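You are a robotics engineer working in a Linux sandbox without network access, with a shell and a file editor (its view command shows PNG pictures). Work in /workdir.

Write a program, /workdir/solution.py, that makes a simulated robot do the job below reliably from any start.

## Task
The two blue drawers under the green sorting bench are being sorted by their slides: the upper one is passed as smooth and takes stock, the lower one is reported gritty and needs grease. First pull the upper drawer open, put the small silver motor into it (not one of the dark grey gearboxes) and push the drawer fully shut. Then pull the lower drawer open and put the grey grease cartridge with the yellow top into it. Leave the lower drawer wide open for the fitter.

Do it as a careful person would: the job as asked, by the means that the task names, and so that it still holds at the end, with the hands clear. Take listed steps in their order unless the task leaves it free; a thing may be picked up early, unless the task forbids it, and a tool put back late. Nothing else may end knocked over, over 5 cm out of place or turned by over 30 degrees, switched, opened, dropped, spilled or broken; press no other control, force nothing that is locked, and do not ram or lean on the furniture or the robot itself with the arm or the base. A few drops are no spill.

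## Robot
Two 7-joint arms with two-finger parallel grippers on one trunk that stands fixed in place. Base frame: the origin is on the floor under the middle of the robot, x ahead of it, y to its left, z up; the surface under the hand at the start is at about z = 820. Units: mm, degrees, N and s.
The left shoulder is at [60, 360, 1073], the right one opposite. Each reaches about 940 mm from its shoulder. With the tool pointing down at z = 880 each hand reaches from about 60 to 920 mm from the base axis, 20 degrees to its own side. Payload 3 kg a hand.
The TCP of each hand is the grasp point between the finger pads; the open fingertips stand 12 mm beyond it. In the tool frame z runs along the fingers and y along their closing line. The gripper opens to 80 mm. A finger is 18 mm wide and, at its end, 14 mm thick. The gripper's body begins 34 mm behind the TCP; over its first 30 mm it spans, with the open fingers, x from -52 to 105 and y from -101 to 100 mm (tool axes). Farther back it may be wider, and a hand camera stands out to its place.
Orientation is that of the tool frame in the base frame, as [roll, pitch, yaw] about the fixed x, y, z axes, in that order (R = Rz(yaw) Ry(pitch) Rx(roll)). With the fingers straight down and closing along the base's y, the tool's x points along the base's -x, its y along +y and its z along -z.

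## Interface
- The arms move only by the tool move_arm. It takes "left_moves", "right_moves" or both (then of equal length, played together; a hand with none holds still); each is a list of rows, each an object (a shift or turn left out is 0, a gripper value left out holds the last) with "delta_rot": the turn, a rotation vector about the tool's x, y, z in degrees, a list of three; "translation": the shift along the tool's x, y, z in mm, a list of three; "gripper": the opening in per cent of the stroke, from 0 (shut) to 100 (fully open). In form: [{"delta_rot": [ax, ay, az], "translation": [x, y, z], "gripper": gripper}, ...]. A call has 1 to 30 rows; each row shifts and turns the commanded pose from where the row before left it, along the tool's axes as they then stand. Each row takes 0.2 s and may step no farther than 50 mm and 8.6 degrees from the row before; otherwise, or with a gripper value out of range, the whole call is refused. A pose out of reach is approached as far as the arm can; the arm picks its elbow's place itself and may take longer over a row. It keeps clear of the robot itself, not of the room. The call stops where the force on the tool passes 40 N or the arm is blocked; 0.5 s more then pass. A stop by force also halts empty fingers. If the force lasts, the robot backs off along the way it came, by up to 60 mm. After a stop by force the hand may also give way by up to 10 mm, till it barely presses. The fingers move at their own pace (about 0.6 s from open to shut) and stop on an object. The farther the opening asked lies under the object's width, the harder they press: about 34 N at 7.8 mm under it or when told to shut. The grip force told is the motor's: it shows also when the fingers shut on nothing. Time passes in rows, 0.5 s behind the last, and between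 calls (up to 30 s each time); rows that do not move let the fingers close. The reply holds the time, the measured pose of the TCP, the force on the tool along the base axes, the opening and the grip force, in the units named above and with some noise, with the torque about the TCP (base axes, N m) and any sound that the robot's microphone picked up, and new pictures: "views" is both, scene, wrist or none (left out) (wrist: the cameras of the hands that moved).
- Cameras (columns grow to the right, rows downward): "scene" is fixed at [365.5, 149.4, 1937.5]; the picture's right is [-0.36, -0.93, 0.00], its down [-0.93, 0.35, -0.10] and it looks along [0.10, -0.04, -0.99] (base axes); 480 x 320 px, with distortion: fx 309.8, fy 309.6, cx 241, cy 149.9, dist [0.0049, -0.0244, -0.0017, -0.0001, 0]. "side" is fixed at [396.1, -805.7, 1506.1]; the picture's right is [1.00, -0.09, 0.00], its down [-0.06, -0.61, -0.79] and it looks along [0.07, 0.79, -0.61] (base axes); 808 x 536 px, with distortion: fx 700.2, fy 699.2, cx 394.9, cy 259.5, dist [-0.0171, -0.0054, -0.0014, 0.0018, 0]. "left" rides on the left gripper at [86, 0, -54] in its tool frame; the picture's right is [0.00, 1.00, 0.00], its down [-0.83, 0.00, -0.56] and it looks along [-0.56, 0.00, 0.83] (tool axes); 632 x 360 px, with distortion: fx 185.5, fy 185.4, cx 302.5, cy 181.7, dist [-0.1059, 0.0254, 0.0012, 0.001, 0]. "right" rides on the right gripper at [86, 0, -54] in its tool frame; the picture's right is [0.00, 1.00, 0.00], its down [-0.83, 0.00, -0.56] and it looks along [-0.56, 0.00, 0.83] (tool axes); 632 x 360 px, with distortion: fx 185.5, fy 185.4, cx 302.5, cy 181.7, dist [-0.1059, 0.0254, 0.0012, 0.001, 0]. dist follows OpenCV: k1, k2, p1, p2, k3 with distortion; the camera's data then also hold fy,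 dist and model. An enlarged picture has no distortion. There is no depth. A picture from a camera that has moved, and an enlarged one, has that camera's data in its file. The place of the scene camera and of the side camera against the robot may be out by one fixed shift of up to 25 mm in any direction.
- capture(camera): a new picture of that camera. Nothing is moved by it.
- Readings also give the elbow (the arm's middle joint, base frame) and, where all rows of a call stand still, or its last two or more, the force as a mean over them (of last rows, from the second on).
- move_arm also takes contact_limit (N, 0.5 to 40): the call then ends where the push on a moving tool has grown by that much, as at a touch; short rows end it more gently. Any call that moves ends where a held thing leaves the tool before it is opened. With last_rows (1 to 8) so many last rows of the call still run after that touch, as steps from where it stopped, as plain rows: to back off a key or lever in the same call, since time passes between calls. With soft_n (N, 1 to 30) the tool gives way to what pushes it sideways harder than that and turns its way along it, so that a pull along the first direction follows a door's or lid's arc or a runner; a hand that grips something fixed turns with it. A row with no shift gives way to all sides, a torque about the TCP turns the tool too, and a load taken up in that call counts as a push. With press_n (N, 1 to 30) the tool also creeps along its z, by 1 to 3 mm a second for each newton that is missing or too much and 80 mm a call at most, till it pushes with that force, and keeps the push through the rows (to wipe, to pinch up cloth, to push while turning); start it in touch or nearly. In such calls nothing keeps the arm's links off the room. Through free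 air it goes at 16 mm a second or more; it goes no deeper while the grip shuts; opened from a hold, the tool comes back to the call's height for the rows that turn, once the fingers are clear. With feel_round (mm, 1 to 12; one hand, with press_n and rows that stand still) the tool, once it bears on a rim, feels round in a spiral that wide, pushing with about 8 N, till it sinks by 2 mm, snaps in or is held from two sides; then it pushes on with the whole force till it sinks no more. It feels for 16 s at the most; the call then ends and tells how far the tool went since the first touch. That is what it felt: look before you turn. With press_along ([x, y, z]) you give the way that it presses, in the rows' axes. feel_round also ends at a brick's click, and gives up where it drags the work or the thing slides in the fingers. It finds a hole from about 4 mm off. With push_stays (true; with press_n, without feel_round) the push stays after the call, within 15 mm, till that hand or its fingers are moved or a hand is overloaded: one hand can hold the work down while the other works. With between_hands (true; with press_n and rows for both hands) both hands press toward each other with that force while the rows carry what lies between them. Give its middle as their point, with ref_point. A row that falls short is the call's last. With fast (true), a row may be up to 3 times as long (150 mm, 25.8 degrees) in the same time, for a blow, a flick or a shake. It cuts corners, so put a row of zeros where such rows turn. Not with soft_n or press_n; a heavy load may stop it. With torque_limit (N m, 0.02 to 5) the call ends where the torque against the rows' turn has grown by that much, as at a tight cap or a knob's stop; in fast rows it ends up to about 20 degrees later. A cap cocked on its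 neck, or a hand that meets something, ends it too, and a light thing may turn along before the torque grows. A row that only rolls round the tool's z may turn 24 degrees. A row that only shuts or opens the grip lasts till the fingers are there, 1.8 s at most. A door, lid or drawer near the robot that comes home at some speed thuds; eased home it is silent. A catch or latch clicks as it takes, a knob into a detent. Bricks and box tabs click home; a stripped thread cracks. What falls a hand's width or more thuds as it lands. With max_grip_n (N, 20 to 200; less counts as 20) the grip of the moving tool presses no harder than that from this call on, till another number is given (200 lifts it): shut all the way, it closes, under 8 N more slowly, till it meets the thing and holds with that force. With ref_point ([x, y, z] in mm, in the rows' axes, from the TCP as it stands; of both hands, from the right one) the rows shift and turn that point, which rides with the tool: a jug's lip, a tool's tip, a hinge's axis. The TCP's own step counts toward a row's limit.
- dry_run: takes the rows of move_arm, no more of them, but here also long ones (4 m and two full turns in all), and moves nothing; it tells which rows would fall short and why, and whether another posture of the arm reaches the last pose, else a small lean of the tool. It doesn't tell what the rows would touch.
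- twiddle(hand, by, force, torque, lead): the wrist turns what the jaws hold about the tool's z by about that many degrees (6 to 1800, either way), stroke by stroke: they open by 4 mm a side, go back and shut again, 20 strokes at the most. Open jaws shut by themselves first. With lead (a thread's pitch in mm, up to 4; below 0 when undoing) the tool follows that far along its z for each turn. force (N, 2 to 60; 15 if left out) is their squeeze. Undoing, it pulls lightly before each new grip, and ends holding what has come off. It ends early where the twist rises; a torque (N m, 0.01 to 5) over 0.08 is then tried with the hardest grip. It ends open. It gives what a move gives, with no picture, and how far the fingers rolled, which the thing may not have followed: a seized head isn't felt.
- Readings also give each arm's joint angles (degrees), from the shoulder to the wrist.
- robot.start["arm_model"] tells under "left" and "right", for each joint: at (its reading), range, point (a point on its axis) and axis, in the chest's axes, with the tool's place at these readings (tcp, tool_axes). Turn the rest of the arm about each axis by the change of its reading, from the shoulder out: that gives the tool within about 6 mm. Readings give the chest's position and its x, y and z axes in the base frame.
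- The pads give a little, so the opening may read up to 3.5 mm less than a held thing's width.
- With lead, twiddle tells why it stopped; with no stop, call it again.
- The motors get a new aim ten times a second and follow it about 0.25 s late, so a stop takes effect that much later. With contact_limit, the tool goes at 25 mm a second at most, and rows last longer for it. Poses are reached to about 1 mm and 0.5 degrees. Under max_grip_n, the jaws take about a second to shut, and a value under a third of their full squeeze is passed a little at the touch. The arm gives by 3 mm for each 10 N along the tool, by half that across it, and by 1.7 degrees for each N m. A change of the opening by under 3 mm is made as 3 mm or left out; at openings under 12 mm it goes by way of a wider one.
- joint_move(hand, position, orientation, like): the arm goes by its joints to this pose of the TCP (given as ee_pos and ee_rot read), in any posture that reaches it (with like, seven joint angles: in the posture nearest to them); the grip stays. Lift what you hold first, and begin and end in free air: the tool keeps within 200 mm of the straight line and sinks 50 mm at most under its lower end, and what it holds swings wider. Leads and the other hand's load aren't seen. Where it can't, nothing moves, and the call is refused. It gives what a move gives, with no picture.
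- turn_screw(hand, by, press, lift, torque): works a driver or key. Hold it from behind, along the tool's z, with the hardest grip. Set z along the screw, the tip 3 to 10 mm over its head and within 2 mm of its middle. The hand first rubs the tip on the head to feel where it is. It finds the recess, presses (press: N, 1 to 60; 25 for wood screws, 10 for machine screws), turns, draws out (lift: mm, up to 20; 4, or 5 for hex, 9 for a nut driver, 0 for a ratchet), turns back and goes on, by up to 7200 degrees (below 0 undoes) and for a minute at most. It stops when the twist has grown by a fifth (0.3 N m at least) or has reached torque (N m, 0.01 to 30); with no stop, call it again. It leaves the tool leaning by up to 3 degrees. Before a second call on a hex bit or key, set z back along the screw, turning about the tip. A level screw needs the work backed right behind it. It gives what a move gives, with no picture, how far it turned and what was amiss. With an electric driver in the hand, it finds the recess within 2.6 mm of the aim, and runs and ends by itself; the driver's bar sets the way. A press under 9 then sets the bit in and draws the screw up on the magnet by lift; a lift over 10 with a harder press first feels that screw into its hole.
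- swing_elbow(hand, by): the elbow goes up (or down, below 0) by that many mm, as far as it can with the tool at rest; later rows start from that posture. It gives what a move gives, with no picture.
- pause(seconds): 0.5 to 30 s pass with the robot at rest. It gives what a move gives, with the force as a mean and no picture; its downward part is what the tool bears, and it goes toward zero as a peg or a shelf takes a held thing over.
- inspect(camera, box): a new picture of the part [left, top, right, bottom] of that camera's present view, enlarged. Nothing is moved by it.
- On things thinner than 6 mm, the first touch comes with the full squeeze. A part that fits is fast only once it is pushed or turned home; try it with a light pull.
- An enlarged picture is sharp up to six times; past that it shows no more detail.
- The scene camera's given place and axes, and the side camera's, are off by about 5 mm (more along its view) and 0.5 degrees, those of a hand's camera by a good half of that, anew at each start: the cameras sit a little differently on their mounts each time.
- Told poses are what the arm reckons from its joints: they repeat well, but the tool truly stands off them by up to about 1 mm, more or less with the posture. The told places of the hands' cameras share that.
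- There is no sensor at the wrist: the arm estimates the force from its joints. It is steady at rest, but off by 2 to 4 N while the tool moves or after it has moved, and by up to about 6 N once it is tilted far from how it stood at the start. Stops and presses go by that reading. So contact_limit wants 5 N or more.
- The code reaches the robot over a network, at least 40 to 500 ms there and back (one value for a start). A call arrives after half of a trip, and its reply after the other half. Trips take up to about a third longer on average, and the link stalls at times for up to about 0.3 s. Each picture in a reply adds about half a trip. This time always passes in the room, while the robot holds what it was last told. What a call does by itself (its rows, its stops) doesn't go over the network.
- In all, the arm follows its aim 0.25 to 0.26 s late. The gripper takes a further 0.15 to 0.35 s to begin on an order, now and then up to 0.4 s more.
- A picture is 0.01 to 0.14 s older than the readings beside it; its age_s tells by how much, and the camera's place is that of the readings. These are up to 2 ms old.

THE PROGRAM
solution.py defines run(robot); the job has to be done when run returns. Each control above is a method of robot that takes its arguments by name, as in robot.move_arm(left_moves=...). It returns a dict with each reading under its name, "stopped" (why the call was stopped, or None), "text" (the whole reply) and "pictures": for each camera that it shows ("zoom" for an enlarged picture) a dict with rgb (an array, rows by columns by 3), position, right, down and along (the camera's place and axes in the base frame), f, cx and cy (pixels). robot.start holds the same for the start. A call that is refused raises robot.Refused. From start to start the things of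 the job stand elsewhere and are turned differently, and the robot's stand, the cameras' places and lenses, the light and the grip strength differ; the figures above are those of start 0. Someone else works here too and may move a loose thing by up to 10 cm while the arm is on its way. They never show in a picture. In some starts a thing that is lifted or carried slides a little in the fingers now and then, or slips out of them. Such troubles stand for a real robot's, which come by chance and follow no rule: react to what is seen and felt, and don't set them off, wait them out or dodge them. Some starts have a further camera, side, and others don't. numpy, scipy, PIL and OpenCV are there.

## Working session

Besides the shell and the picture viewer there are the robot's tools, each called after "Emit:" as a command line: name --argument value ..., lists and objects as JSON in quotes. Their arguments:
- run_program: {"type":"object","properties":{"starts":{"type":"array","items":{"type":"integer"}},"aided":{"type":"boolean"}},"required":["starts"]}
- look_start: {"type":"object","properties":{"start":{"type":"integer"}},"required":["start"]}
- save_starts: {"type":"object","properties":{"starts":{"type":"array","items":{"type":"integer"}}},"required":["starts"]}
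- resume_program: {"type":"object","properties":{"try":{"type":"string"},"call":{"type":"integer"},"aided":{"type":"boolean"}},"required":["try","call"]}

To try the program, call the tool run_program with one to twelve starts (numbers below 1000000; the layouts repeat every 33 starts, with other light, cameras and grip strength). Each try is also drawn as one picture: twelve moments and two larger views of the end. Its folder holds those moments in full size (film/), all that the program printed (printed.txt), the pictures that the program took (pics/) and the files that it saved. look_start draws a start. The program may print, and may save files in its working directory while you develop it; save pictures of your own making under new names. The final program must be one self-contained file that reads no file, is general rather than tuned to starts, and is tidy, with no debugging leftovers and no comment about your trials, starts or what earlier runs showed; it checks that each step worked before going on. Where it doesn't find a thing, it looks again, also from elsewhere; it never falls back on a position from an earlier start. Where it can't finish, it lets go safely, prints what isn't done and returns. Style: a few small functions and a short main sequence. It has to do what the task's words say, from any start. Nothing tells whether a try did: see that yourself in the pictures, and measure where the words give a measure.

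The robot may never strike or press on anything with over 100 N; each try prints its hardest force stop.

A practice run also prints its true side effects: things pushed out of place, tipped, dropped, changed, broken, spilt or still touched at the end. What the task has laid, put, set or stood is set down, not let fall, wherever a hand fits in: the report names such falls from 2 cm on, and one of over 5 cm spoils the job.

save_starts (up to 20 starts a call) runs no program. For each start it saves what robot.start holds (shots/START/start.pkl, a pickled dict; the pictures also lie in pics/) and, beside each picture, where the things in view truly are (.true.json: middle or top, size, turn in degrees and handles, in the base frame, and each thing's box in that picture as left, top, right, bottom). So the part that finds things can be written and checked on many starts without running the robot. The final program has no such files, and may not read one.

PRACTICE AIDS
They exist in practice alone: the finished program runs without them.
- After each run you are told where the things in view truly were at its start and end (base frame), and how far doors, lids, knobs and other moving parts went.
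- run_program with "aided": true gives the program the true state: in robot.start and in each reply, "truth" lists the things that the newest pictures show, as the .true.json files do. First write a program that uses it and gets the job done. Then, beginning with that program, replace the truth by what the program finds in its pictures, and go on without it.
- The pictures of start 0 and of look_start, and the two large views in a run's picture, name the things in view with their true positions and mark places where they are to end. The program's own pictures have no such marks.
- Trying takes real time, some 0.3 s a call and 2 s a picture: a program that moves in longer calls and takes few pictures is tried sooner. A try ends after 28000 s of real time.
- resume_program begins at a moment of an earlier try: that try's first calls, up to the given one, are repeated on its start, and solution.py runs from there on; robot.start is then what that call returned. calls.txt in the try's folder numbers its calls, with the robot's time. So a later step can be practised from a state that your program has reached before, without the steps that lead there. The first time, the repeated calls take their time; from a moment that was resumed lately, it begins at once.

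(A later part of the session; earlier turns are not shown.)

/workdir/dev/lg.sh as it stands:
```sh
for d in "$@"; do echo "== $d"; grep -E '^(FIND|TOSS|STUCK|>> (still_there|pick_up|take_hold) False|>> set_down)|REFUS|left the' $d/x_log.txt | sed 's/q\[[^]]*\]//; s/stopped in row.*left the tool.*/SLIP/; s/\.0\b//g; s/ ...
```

Emit:
run_program --starts '[56,57,58,59,60,61,62,63,64,65,66,67]'

```text
start 56: the program ran to its end; ended at 226 s after 125 calls; force stops 0; side effects: none; picture: runs/014_start56/film.png
truly, at the start (base frame, mm): sorting bench upper drawer middle [716.0, 334.0, 680.0], slid to 0.0 (shut 0.0, open 416.0); pinion motor middle [822.0, 152.0, 841.0], turned 54.0 degrees; sorting bench second drawer middle [716.0, 334.0, 547.0], slid to 0.0 (shut 0.0, open 416.0); grease cartridge middle [488.0, 301.0, 865.0], turned 32.0 degrees; parts tray middle [845.0, 230.0, 828.0], turned -45.0 degrees; brass pulley middle [342.0, 599.0, 831.0], turned 52.0 degrees; brass pulley middle [374.0, 626.0, 831.0], turned -39.0 degrees; parts bin middle [389.0, 643.0, 855.0], turned -45.0 degrees
truly, at the end (base frame, mm): sorting bench upper drawer middle [716.0, 334.0, 680.0], slid to -0.0 (shut 0.0, open 416.0); pinion motor middle [689.0, 303.0, 665.0], turned 18.0 degrees; sorting bench second drawer middle [431.0, 49.0, 547.0], slid to 403.0 (shut 0.0, open 416.0); grease cartridge middle [428.0, 42.0, 559.0], turned -1.0 degrees; sorting bench second drawer floor top [486.0, 104.0, 514.0], turned -45.0 degrees
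truly, parts that move: sorting bench upper drawer slides from 0 (shut) to 416 (open) mm: 0 at the start, 0 to 331.9 on the way, -0 at the end; sorting bench second drawer slides from 0 (shut) to 416 (open) mm: 0 at the start, 0 to 403 on the way, 403 at the end

start 57: the program ran to its end; ended at 282 s after 140 calls; force stops 0; side effects: none; picture: runs/014_start57/film.png
truly, at the start (base frame, mm): sorting bench upper drawer middle [786.0, 334.0, 680.0], slid to 0.0 (shut 0.0, open 416.0); pinion motor middle [783.0, 205.0, 841.0], turned 84.0 degrees; sorting bench second drawer middle [786.0, 334.0, 547.0], slid to 0.0 (shut 0.0, open 416.0); grease cartridge middle [651.0, 230.0, 865.0], turned 108.0 degrees; brass pulley middle [439.0, 568.0, 831.0], turned 138.0 degrees; brass pulley middle [473.0, 601.0, 831.0], turned 58.0 degrees; brass pulley middle [504.0, 632.0, 831.0], turned -90.0 degrees; brass pulley middle [413.0, 599.0, 831.0], turned 52.0 degrees; parts bin middle [460.0, 643.0, 855.0], turned -45.0 degrees; brass pulley middle [445.0, 626.0, 831.0], turned -39.0 degrees; brass pulley middle [476.0, 660.0, 831.0], turned -172.0 degrees; brass pulley middle [384.0, 624.0, 831.0], turned -112.0 degrees; brass pulley middle [508.0, 690.0, 831.0], turned 153.0 degrees; brass pulley middle [414.0, 656.0, 831.0], turned -66.0 degrees; brass pulley middle [446.0, 686.0, 831.0], turned 134.0 degrees; brass pulley middle [478.0, 720.0, 831.0], turned -69.0 degrees
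truly, at the end (base frame, mm): sorting bench upper drawer middle [786.0, 334.0, 680.0], slid to -0.0 (shut 0.0, open 416.0); pinion motor middle [794.0, 265.0, 665.0], turned 61.0 degrees; sorting bench second drawer middle [501.0, 48.0, 547.0], slid to 404.1 (shut 0.0, open 416.0); grease cartridge middle [491.0, 48.0, 559.0], turned 85.0 degrees; sorting bench second drawer floor top [556.0, 103.0, 514.0], turned -45.0 degrees
truly, parts that move: sorting bench upper drawer slides from 0 (shut) to 416 (open) mm: 0 at the start, 0 to 333.1 on the way, -0 at the end; sorting bench second drawer slides from 0 (shut) to 416 (open) mm: 0 at the start, 0 to 404.1 on the way, 404.1 at the end

start 58: the program ran to its end; ended at 277 s after 129 calls; force stops 0; side effects: none; picture: runs/014_start58/film.png
truly, at the start (base frame, mm): sorting bench upper drawer middle [786.0, 334.0, 680.0], slid to 0.0 (shut 0.0, open 416.0); pinion motor middle [887.0, 184.0, 841.0], turned 75.0 degrees; sorting bench second drawer middle [786.0, 334.0, 547.0], slid to 0.0 (shut 0.0, open 416.0); grease cartridge middle [672.0, 337.0, 865.0], turned 172.0 degrees; brass pulley middle [439.0, 569.0, 831.0], turned 138.0 degrees; brass pulley middle [473.0, 601.0, 831.0], turned 58.0 degrees; brass pulley middle [504.0, 632.0, 831.0], turned -90.0 degrees; parts bin middle [460.0, 643.0, 855.0], turned -45.0 degrees; brass pulley middle [412.0, 599.0, 831.0], turned 52.0 degrees; brass pulley middle [445.0, 626.0, 831.0], turned -39.0 degrees; brass pulley middle [535.0, 661.0, 831.0], turned 97.0 degrees; brass pulley middle [476.0, 660.0, 831.0], turned -172.0 degrees; brass pulley middle [384.0, 624.0, 831.0], turned -112.0 degrees; brass pulley middle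 [508.0, 690.0, 831.0], turned 153.0 degrees; brass pulley middle [414.0, 656.0, 831.0], turned -66.0 degrees; brass pulley middle [446.0, 686.0, 831.0], turned 134.0 degrees
truly, at the end (base frame, mm): sorting bench upper drawer middle [786.0, 334.0, 680.0], slid to -0.0 (shut 0.0, open 416.0); pinion motor middle [757.0, 309.0, 665.0], turned 56.0 degrees; sorting bench second drawer middle [514.0, 61.0, 547.0], slid to 385.3 (shut 0.0, open 416.0); grease cartridge middle [500.0, 55.0, 559.0], turned 139.0 degrees; sorting bench second drawer floor top [569.0, 116.0, 514.0], turned -45.0 degrees
truly, parts that move: sorting bench upper drawer slides from 0 (shut) to 416 (open) mm: 0 at the start, 0 to 334.6 on the way, -0 at the end; sorting bench second drawer slides from 0 (shut) to 416 (open) mm: 0 at the start, 0 to 385.3 on the way, 385.3 at the end

start 59: the program ran to its end; ended at 350 s after 165 calls; force stops 0; side effects: none; picture: runs/014_start59/film.png
truly, at the start (base frame, mm): sorting bench upper drawer middle [822.0, 369.0, 680.0], slid to 0.0 (shut 0.0, open 416.0); pinion motor middle [809.0, 309.0, 841.0], turned -4.0 degrees; sorting bench second drawer middle [822.0, 369.0, 547.0], slid to 0.0 (shut 0.0, open 416.0); grease cartridge middle [695.0, 415.0, 865.0], turned -176.0 degrees; brass pulley middle [475.0, 604.0, 831.0], turned 138.0 degrees; brass pulley middle [508.0, 636.0, 831.0], turned 58.0 degrees; brass pulley middle [448.0, 634.0, 831.0], turned 52.0 degrees; brass pulley middle [480.0, 661.0, 831.0], turned -39.0 degrees; parts bin middle [495.0, 679.0, 855.0], turned -45.0 degrees; brass pulley middle [539.0, 667.0, 831.0], turned -90.0 degrees; brass pulley middle [420.0, 660.0,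 831.0], turned -112.0 degrees; brass pulley middle [512.0, 696.0, 831.0], turned -172.0 degrees; brass pulley middle [449.0, 691.0, 831.0], turned -66.0 degrees; brass pulley middle [570.0, 696.0, 831.0], turned 97.0 degrees; brass pulley middle [482.0, 721.0, 831.0], turned 134.0 degrees; brass pulley middle [544.0, 726.0, 831.0], turned 153.0 degrees
truly, at the end (base frame, mm): sorting bench upper drawer middle [822.0, 369.0, 680.0], slid to -0.0 (shut 0.0, open 416.0); pinion motor middle [792.0, 341.0, 665.0], turned -27.0 degrees; sorting bench second drawer middle [536.0, 83.0, 547.0], slid to 404.5 (shut 0.0, open 416.0); grease cartridge middle [531.0, 80.0, 559.0], turned 149.0 degrees; sorting bench second drawer floor top [591.0, 138.0, 514.0], turned -45.0 degrees
truly, parts that move: sorting bench upper drawer slides from 0 (shut) to 416 (open) mm: 0 at the start, 0 to 333.4 on the way, -0 at the end; sorting bench second drawer slides from 0 (shut) to 416 (open) mm: 0 at the start, 0 to 404.5 on the way, 404.5 at the end

start 60: the program ran to its end; ended at 249 s after 120 calls; force stops 0; side effects: none; picture: runs/014_start60/film.png
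truly, at the start (base frame, mm): sorting bench upper drawer middle [751.0, 227.0, 680.0], slid to 0.0 (shut 0.0, open 416.0); pinion motor middle [712.0, 143.0, 841.0], turned -91.0 degrees; sorting bench second drawer middle [751.0, 227.0, 547.0], slid to 0.0 (shut 0.0, open 416.0); grease cartridge middle [565.0, 305.0, 865.0], turned -38.0 degrees; brass pulley middle [404.0, 462.0, 831.0], turned 138.0 degrees; brass pulley middle [437.0, 495.0, 831.0], turned 58.0 degrees; brass pulley middle [377.0, 493.0, 831.0], turned 52.0 degrees; brass pulley middle [468.0, 526.0, 831.0], turned -90.0 degrees; parts bin middle [424.0, 537.0, 855.0], turned -45.0 degrees; brass pulley middle [409.0, 520.0, 831.0], turned -39.0 degrees; brass pulley middle [499.0, 555.0, 831.0], turned 97.0 degrees; brass pulley middle [441.0, 554.0, 831.0], turned -172.0 degrees; brass pulley middle [349.0, 518.0, 831.0], turned -112.0 degrees; brass pulley middle [378.0, 550.0, 831.0], turned -66.0 degrees; brass pulley middle [473.0, 584.0, 831.0], turned 153.0 degrees; brass pulley middle [411.0, 580.0, 831.0], turned 134.0 degrees
truly, at the end (base frame, mm): sorting bench upper drawer middle [751.0, 227.0, 680.0], slid to -0.0 (shut 0.0, open 416.0); pinion motor middle [721.0, 200.0, 665.0], turned -116.0 degrees; sorting bench second drawer middle [464.0, -60.0, 547.0], slid to 406.3 (shut 0.0, open 416.0); grease cartridge middle [459.0, -63.0, 559.0], turned -78.0 degrees; sorting bench second drawer floor top [519.0, -5.0, 514.0], turned -45.0 degrees
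truly, parts that move: sorting bench upper drawer slides from 0 (shut) to 416 (open) mm: 0 at the start, 0 to 334.1 on the way, -0 at the end; sorting bench second drawer slides from 0 (shut) to 416 (open) mm: 0 at the start, 0 to 406.3 on the way, 406.3 at the end

start 61: the program ran to its end; ended at 315 s after 150 calls; force stops 0; side effects: none; picture: runs/014_start61/film.png
truly, at the start (base frame, mm): sorting bench upper drawer middle [857.0, 334.0, 680.0], slid to 0.0 (shut 0.0, open 416.0); pinion motor middle [963.0, 263.0, 841.0], turned 44.0 degrees; sorting bench second drawer middle [857.0, 334.0, 547.0], slid to 0.0 (shut 0.0, open 416.0); grease cartridge middle [819.0, 525.0, 865.0], turned 141.0 degrees; brass pulley middle [510.0, 569.0, 831.0], turned 138.0 degrees; brass pulley middle [543.0, 601.0, 831.0], turned 58.0 degrees; brass pulley middle [483.0, 599.0, 831.0], turned 52.0 degrees; brass pulley middle [515.0, 626.0, 831.0], turned -39.0 degrees; parts bin middle [530.0, 643.0, 855.0], turned -45.0 degrees; brass pulley middle [574.0, 632.0, 831.0], turned -90.0 degrees; brass pulley middle [455.0, 624.0, 831.0], turned -112.0 degrees; brass pulley middle [547.0, 660.0, 831.0], turned -172.0 degrees; brass pulley middle [484.0, 656.0, 831.0], turned -66.0 degrees; brass pulley middle [605.0, 661.0, 831.0], turned 97.0 degrees; brass pulley middle [517.0, 686.0, 831.0], turned 134.0 degrees; brass pulley middle [579.0, 690.0, 831.0], turned 153.0 degrees
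truly, at the end (base frame, mm): sorting bench upper drawer middle [857.0, 334.0, 680.0], slid to -0.0 (shut 0.0, open 416.0); pinion motor middle [834.0, 300.0, 665.0], turned 8.0 degrees; sorting bench second drawer middle [572.0, 49.0, 547.0], slid to 402.9 (shut 0.0, open 416.0); grease cartridge middle [567.0, 41.0, 559.0], turned 96.0 degrees; sorting bench second drawer floor top [627.0, 104.0, 514.0], turned -45.0 degrees
truly, parts that move: sorting bench upper drawer slides from 0 (shut) to 416 (open) mm: 0 at the start, 0 to 335.4 on the way, -0 at the end; sorting bench second drawer slides from 0 (shut) to 416 (open) mm: 0 at the start, 0 to 402.9 on the way, 402.9 at the end

start 62: the program ran to its end; ended at 247 s after 137 calls; force stops 0; side effects: none; picture: runs/014_start62/film.png
truly, at the start (base frame, mm): sorting bench upper drawer middle [786.0, 334.0, 680.0], slid to 0.0 (shut 0.0, open 416.0); pinion motor middle [865.0, 156.0, 841.0], turned 151.0 degrees; sorting bench second drawer middle [786.0, 334.0, 547.0], slid to 0.0 (shut 0.0, open 416.0); grease cartridge middle [538.0, 421.0, 865.0], turned 153.0 degrees; brass pulley middle [439.0, 569.0, 831.0], turned 138.0 degrees; brass pulley middle [473.0, 601.0, 831.0], turned 58.0 degrees; brass pulley middle [412.0, 599.0, 831.0], turned 52.0 degrees; brass pulley middle [504.0, 632.0, 831.0], turned -90.0 degrees; brass pulley middle [445.0, 626.0, 831.0], turned -39.0 degrees; parts bin middle [460.0, 643.0, 855.0], turned -45.0 degrees; brass pulley middle [384.0, 624.0, 831.0], turned -112.0 degrees; brass pulley middle [535.0, 661.0, 831.0], turned 97.0 degrees; brass pulley middle [476.0, 660.0, 831.0], turned -172.0 degrees; brass pulley middle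 [414.0, 656.0, 831.0], turned -66.0 degrees
truly, at the end (base frame, mm): sorting bench upper drawer middle [786.0, 334.0, 680.0], slid to -0.0 (shut 0.0, open 416.0); pinion motor middle [753.0, 308.0, 665.0], turned 133.0 degrees; sorting bench second drawer middle [500.0, 47.0, 547.0], slid to 404.8 (shut 0.0, open 416.0); grease cartridge middle [494.0, 45.0, 559.0], turned 110.0 degrees; sorting bench second drawer floor top [555.0, 103.0, 514.0], turned -45.0 degrees
truly, parts that move: sorting bench upper drawer slides from 0 (shut) to 416 (open) mm: 0 at the start, 0 to 335.8 on the way, -0 at the end; sorting bench second drawer slides from 0 (shut) to 416 (open) mm: 0 at the start, 0 to 404.8 on the way, 404.8 at the end

start 63: the program ran to its end; ended at 227 s after 123 calls; force stops 0; side effects: none; picture: runs/014_start63/film.png
truly, at the start (base frame, mm): sorting bench upper drawer middle [786.0, 122.0, 680.0], slid to 0.0 (shut 0.0, open 416.0); pinion motor middle [801.0, 174.0, 841.0], turned -137.0 degrees; sorting bench second drawer middle [786.0, 122.0, 547.0], slid to 0.0 (shut 0.0, open 416.0); grease cartridge middle [600.0, 40.0, 865.0], turned -32.0 degrees; parts tray middle [816.0, 117.0, 828.0], turned -45.0 degrees; brass pulley middle [439.0, 356.0, 831.0], turned 138.0 degrees; brass pulley middle [473.0, 389.0, 831.0], turned 58.0 degrees; brass pulley middle [504.0, 420.0, 831.0], turned -90.0 degrees; brass pulley middle [535.0, 449.0, 831.0], turned 97.0 degrees; parts bin middle [460.0, 431.0, 855.0], turned -45.0 degrees; brass pulley middle [445.0, 414.0, 831.0], turned -39.0 degrees; brass pulley middle [476.0, 448.0, 831.0], turned -172.0 degrees; brass pulley middle [508.0, 478.0,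 831.0], turned 153.0 degrees; brass pulley middle [446.0, 474.0, 831.0], turned 134.0 degrees; brass pulley middle [478.0, 508.0, 831.0], turned -69.0 degrees
truly, at the end (base frame, mm): sorting bench upper drawer middle [786.0, 122.0, 680.0], slid to -0.0 (shut 0.0, open 416.0); pinion motor middle [797.0, 50.0, 665.0], turned 174.0 degrees; sorting bench second drawer middle [499.0, -166.0, 547.0], slid to 406.3 (shut 0.0, open 416.0); grease cartridge middle [494.0, -170.0, 559.0], turned -51.0 degrees; sorting bench second drawer floor top [554.0, -111.0, 514.0], turned -45.0 degrees
truly, parts that move: sorting bench upper drawer slides from 0 (shut) to 416 (open) mm: 0 at the start, 0 to 336.3 on the way, -0 at the end; sorting bench second drawer slides from 0 (shut) to 416 (open) mm: 0 at the start, 0 to 406.3 on the way, 406.3 at the end

start 64: the program ran to its end; ended at 318 s after 152 calls; force stops 0; side effects: none; picture: runs/014_start64/film.png
truly, at the start (base frame, mm): sorting bench upper drawer middle [786.0, 404.0, 680.0], slid to 0.0 (shut 0.0, open 416.0); pinion motor middle [889.0, 200.0, 841.0], turned 91.0 degrees; sorting bench second drawer middle [786.0, 404.0, 547.0], slid to 0.0 (shut 0.0, open 416.0); grease cartridge middle [587.0, 358.0, 865.0], turned 84.0 degrees; brass pulley middle [473.0, 672.0, 831.0], turned 58.0 degrees; brass pulley middle [445.0, 697.0, 831.0], turned -39.0 degrees; parts bin middle [460.0, 714.0, 855.0], turned -45.0 degrees; brass pulley middle [504.0, 702.0, 831.0], turned -90.0 degrees; brass pulley middle [414.0, 727.0, 831.0], turned -66.0 degrees; brass pulley middle [476.0, 731.0, 831.0], turned -172.0 degrees
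truly, at the end (base frame, mm): sorting bench upper drawer middle [786.0, 404.0, 680.0], slid to -0.0 (shut 0.0, open 416.0); pinion motor middle [754.0, 375.0, 665.0], turned 77.0 degrees; sorting bench second drawer middle [501.0, 120.0, 547.0], slid to 402.8 (shut 0.0, open 416.0); grease cartridge middle [497.0, 117.0, 559.0], turned 55.0 degrees; sorting bench second drawer floor top [557.0, 175.0, 514.0], turned -45.0 degrees
truly, parts that move: sorting bench upper drawer slides from 0 (shut) to 416 (open) mm: 0 at the start, 0 to 333.2 on the way, -0 at the end; sorting bench second drawer slides from 0 (shut) to 416 (open) mm: 0 at the start, 0 to 402.8 on the way, 402.8 at the end

start 65: the program ran to its end; ended at 255 s after 132 calls; force stops 0; side effects: none; picture: runs/014_start65/film.png
truly, at the start (base frame, mm): sorting bench upper drawer middle [716.0, 263.0, 680.0], slid to 0.0 (shut 0.0, open 416.0); pinion motor middle [909.0, 198.0, 841.0], turned -96.0 degrees; sorting bench second drawer middle [716.0, 263.0, 547.0], slid to 0.0 (shut 0.0, open 416.0); grease cartridge middle [742.0, 421.0, 865.0], turned 34.0 degrees; brass pulley middle [368.0, 498.0, 831.0], turned 138.0 degrees; brass pulley middle [402.0, 530.0, 831.0], turned 58.0 degrees; brass pulley middle [342.0, 528.0, 831.0], turned 52.0 degrees; brass pulley middle [374.0, 555.0, 831.0], turned -39.0 degrees; brass pulley middle [433.0, 561.0, 831.0], turned -90.0 degrees; parts bin middle [389.0, 573.0, 855.0], turned -45.0 degrees; brass pulley middle [314.0, 554.0, 831.0], turned -112.0 degrees; brass pulley middle [405.0, 590.0, 831.0], turned -172.0 degrees; brass pulley middle [464.0, 590.0, 831.0], turned 97.0 degrees; brass pulley middle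 [343.0, 585.0, 831.0], turned -66.0 degrees; brass pulley middle [376.0, 615.0, 831.0], turned 134.0 degrees; brass pulley middle [437.0, 620.0, 831.0], turned 153.0 degrees
truly, at the end (base frame, mm): sorting bench upper drawer middle [716.0, 263.0, 680.0], slid to 0.0 (shut 0.0, open 416.0); pinion motor middle [685.0, 236.0, 665.0], turned -129.0 degrees; sorting bench second drawer middle [432.0, -21.0, 547.0], slid to 401.5 (shut 0.0, open 416.0); grease cartridge middle [429.0, -27.0, 559.0], turned -18.0 degrees; sorting bench second drawer floor top [487.0, 34.0, 514.0], turned -45.0 degrees
truly, parts that move: sorting bench upper drawer slides from 0 (shut) to 416 (open) mm: 0 at the start, 0 to 330.9 on the way, 0 at the end; sorting bench second drawer slides from 0 (shut) to 416 (open) mm: 0 at the start, 0 to 401.5 on the way, 401.5 at the end

start 66: the program ran to its end; ended at 335 s after 179 calls; force stops 0; side effects: none; picture: runs/014_start66/film.png
truly, at the start (base frame, mm): sorting bench upper drawer middle [842.0, 130.0, 680.0], slid to 0.0 (shut 0.0, open 416.0); pinion motor middle [879.0, -159.0, 841.0], turned 176.0 degrees; sorting bench second drawer middle [842.0, 130.0, 547.0], slid to 0.0 (shut 0.0, open 416.0); grease cartridge middle [838.0, 154.0, 865.0], turned -98.0 degrees; parts tray middle [860.0, -76.0, 828.0], turned -90.0 degrees; brass pulley middle [807.0, 578.0, 831.0], turned -84.0 degrees; parts bin middle [830.0, 580.0, 855.0], turned -90.0 degrees; brass pulley middle [806.0, 621.0, 831.0], turned -111.0 degrees
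truly, at the end (base frame, mm): sorting bench upper drawer middle [842.0, 130.0, 680.0], slid to -0.0 (shut 0.0, open 416.0); pinion motor middle [800.0, 129.0, 665.0], turned -145.0 degrees; sorting bench second drawer middle [437.0, 130.0, 547.0], slid to 405.4 (shut 0.0, open 416.0); grease cartridge middle [435.0, 120.0, 559.0], turned -93.0 degrees; sorting bench second drawer floor top [515.0, 130.0, 514.0], turned -90.0 degrees
truly, parts that move: sorting bench upper drawer slides from 0 (shut) to 416 (open) mm: 0 at the start, 0 to 337.7 on the way, -0 at the end; sorting bench second drawer slides from 0 (shut) to 416 (open) mm: 0 at the start, 0 to 405.4 on the way, 405.4 at the end

start 67: the program ran to its end; ended at 241 s after 130 calls; force stops 0; side effects: none; picture: runs/014_start67/film.png
truly, at the start (base frame, mm): sorting bench upper drawer middle [786.0, 263.0, 680.0], slid to 0.0 (shut 0.0, open 416.0); pinion motor middle [866.0, 31.0, 841.0], turned -149.0 degrees; sorting bench second drawer middle [786.0, 263.0, 547.0], slid to 0.0 (shut 0.0, open 416.0); grease cartridge middle [697.0, 425.0, 865.0], turned -3.0 degrees; brass pulley middle [445.0, 555.0, 831.0], turned -39.0 degrees; parts bin middle [460.0, 573.0, 855.0], turned -45.0 degrees; brass pulley middle [476.0, 589.0, 831.0], turned -172.0 degrees; brass pulley middle [414.0, 585.0, 831.0], turned -66.0 degrees
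truly, at the end (base frame, mm): sorting bench upper drawer middle [786.0, 263.0, 680.0], slid to 0.0 (shut 0.0, open 416.0); pinion motor middle [760.0, 231.0, 665.0], turned -177.0 degrees; sorting bench second drawer middle [500.0, -23.0, 547.0], slid to 404.8 (shut 0.0, open 416.0); grease cartridge middle [496.0, -28.0, 559.0], turned -50.0 degrees; sorting bench second drawer floor top [555.0, 32.0, 514.0], turned -45.0 degrees
truly, parts that move: sorting bench upper drawer slides from 0 (shut) to 416 (open) mm: 0 at the start, 0 to 334.5 on the way, 0 at the end; sorting bench second drawer slides from 0 (shut) to 416 (open) mm: 0 at the start, 0 to 404.8 on the way, 404.8 at the end
```

```bash
cd /workdir && for s in 56 57 58 59 60 61 62 63 64 65 66 67; do echo "== $s: $(grep -c . runs/014_start$s/printed.txt 2>/dev/null)"; grep -E '^(>> (still_there|pick_up|take_hold|set_down) False)|REFUS|left the' runs/014_start$s/x_log.txt | sed 's/q\[[^]]*\]//; s/stopped in row.*left the tool.*/SLIP/; s/\.0\b//g; s/, /,/g' | cut -c1-140; done
```

```text
== 56: 0
== 57: 0
== 58: 0
== 59: 0
>> set_down False
== 60: 0
== 61: 0
== 62: 0
== 63: 0
== 64: 0
== 65: 0
== 66: 0
== 67: 0
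```

```bash
cd /workdir && sh dev/lg.sh runs/014_start59 runs/014_start61 runs/014_start64 runs/014_start66; grep -n -B14 -A3 'set_down False' runs/014_start59/x_log.txt | sed 's/q\[[^]]*\]//' | cut -c1-220
```

```text
== runs/014_start59
FIND 001_grease_230 [150,-40,820] -> ([174.5,120.2,872],822,None) true None 0.2s
FIND 002_grease_50 [175,120,820] -> ([174.5,119.4,872],820,None) true None 0.1s
FIND 003_motor_230 [150,-40,820] -> ([178.5,-34,837.5],822,None) true None 0.2s
FIND 004_motor_50 [178,-34,820] -> ([178.4,-34.6,837.5],822,None) true None 0.1s
>> set_down True
FIND 005_motor_230 [-167,0,648] -> ([-142.7,0.9,656],648,None) true None 0.1s
FIND 006_motor_50 [-143,1,648] -> ([-142.6,0,656],648,None) true None 0.0s
FIND 007_grease_230 [150,160,820] -> ([174.6,119.8,872],820,None) true None 0.1s
FIND 008_grease_50 [175,120,820] -> ([174.6,119.2,872],820,None) true None 0.0s
>> set_down False
FIND 009_grease_230 [-202,0,514] -> ([-177.9,0.7,566.5],514.5,None) true None 0.1s
FIND 010_grease_50 [-178,1,514] -> ([-176.5,0.1,566.5],514.5,None) true None 0.0s
>> set_down True
FIND 011_grease_230 [-202,0,514] -> ([-180.4,-1,566.5],514.5,None) true None 0.1s
FIND 012_grease_50 [-180,-1,514] -> ([-179.9,-0.4,566.5],514.5,None) true None 0.0s
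== runs/014_start61
FIND 001_grease_230 [150,-40,820] -> None true None 2.9s
FIND 002_grease_230 [150,160,820] -> ([342.3,168.7,872],822,None) true None 0.3s
FIND 003_grease_50 [342,169,820] -> ([341.5,168.7,872],820,None) true None 0.1s
FIND 004_motor_230 [150,-40,820] -> ([258.4,-117.9,837.5],822,None) true None 0.1s
FIND 005_motor_50 [258,-118,820] -> ([258,-118.2,837.5],822,None) true None 0.0s
>> set_down True
FIND 006_motor_230 [-168,0,648] -> ([-144.1,-4.6,656],648,None) true None 0.1s
FIND 007_motor_50 [-144,-5,648] -> ([-143.5,-4,656],648,None) true None 0.0s
FIND 008_grease_230 [400,160,820] -> ([341.9,169.4,872],820,None) true None 0.2s
FIND 009_grease_50 [342,169,820] -> ([341.3,168.8,872],820,None) true None 0.0s
>> set_down True
FIND 010_grease_230 [-202,0,514] -> ([-178.3,-0.4,566.5],514.5,None) true None 0.1s
FIND 011_grease_50 [-178,-0,514] -> ([-177.6,0.5,566.5],514.5,None) true None 0.0s
== runs/014_start64
FIND 001_grease_230 [150,-40,820] -> ([57.6,108.4,872],822,None) true None 0.1s
FIND 002_grease_50 [58,108,820] -> ([58.1,107.8,872],820,None) true None 0.0s
FIND 003_motor_230 [150,-40,820] -> ([155.7,-219.3,837.5],822,None) true None 0.1s
FIND 004_motor_50 [156,-219,820] -> ([159.2,-222.3,837.5],822,None) true None 0.0s
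>> set_down True
FIND 005_motor_230 [-167,0,648] -> ([-144.6,0.7,656],648,None) true None 0.1s
FIND 006_motor_50 [-145,1,648] -> ([-144.8,1.1,656],648,None) true None 0.0s
FIND 007_grease_230 [150,160,820] -> ([58.4,108.3,872],822,None) true None 0.2s
FIND 008_grease_50 [58,108,820] -> ([59.9,107.7,872],820,None) true None 0.0s
>> set_down True
FIND 009_grease_230 [-201,0,514] -> ([-174.7,0.6,566.5],514.5,None) true None 0.1s
FIND 010_grease_50 [-175,1,514] -> ([-174.1,0.9,566.5],514.5,None) true None 0.0s
== runs/014_start66
FIND 001_grease_230 [150,-40,820] -> ([231.6,26.9,872],822,None) true None 0.2s
FIND 002_grease_50 [232,27,820] -> ([231.2,26.6,872],820,None) true None 0.1s
FIND 003_motor_230 [150,-40,820] -> None true None 0.2s
FIND 004_motor_230 [150,160,820] -> None true None 0.1s
FIND 005_motor_230 [150,-240,820] -> ([273.9,-286.9,837.5],822,None) true None 0.2s
FIND 006_motor_50 [274,-287,820] -> ([273.4,-288.6,837.5],822,None) true None 0.1s
>> set_down True
FIND 007_motor_230 [-169,0,648] -> ([-143,4.1,656],648,None) true None 0.1s
FIND 008_motor_50 [-143,4,648] -> ([-142.8,4.2,656],648,None) true None 0.0s
FIND 009_grease_230 [150,-40,820] -> ([231.4,26.8,872],822,None) true None 0.2s
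FIND 010_grease_50 [231,27,820] -> ([231.2,26.5,872],820,None) true None 0.0s
>> set_down True
FIND 011_grease_230 [-202,0,514] -> ([-172.5,-11.3,566.5],514.5,None) true None 0.1s
FIND 012_grease_50 [-172,-11,514] -> ([-173,-10.5,566.5],514.5,None) true None 0.0s
110-   240.5 joint l b[174.9, 119.6, 944.4] F[0, -1, 0] w39.9 g0.0  dq 0.4
111-   242.0 move_ l b[174.7, 119.4, 944.2] F[0, -1, 0] w68.0 g0.2 
112-   243.1 move_ l b[174.7, 119.4, 944.2] F[0, -1, 1] w68.0 g0.0 
113->> still_there True
114-   246.7 move_ l b[174.6, 119.3, 903.5] F[0, -1, 1] w68.0 g0.0 
115-   249.0 move_ l b[174.5, 119.8, 883.6] F[0, -2, 1] w68.0 g0.1 
116-   251.4 move_ l b[174.6, 119.9, 884.1] F[0, -2, 0] w35.0 g22.8 
117->> pick_up True
118-   258.3 move_ l b[-177.7, -0.7, 795.7] F[0, -1, -1] w34.6 g22.8 
119-   261.2 move_ l b[-177.0, -1.7, 608.5] F[0, 1, 11] w34.6 g21.6 
120-   262.5 move_ l b[-177.4, -1.4, 608.5] F[-2, 0, 0] w34.6 g21.6  stopped in row 2 (left hand): the force on the tool changed by as much as was asked; the commanded pose now lies on the row's line, as far along as the
121-   264.2 move_ l b[-177.4, -0.4, 608.5] F[-1, 0, 0] w67.6 g0.1 
122-   266.1 move_ l b[-177.0, -0.1, 653.7] F[0, 0, 1] w67.6 g0.0 
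123-   267.4 move_ l b[-177.2, -0.5, 693.7] F[-2, 1, 0] w67.6 g0.0 
124:>> set_down False
125-   269.6 joint l b[-205.3, -114.3, 809.4] F[0, -1, -2] w67.6 g0.1  dq 1.3
126-   271.8 joint l b[-57.1, -72.0, 952.9] F[1, -2, 0] w67.6 g0.0  dq 0.5
127-   274.0 joint l b[40.4, 25.1, 1093.7] F[0, -1, 1] w67.6 g0.1  dq 0.8
```

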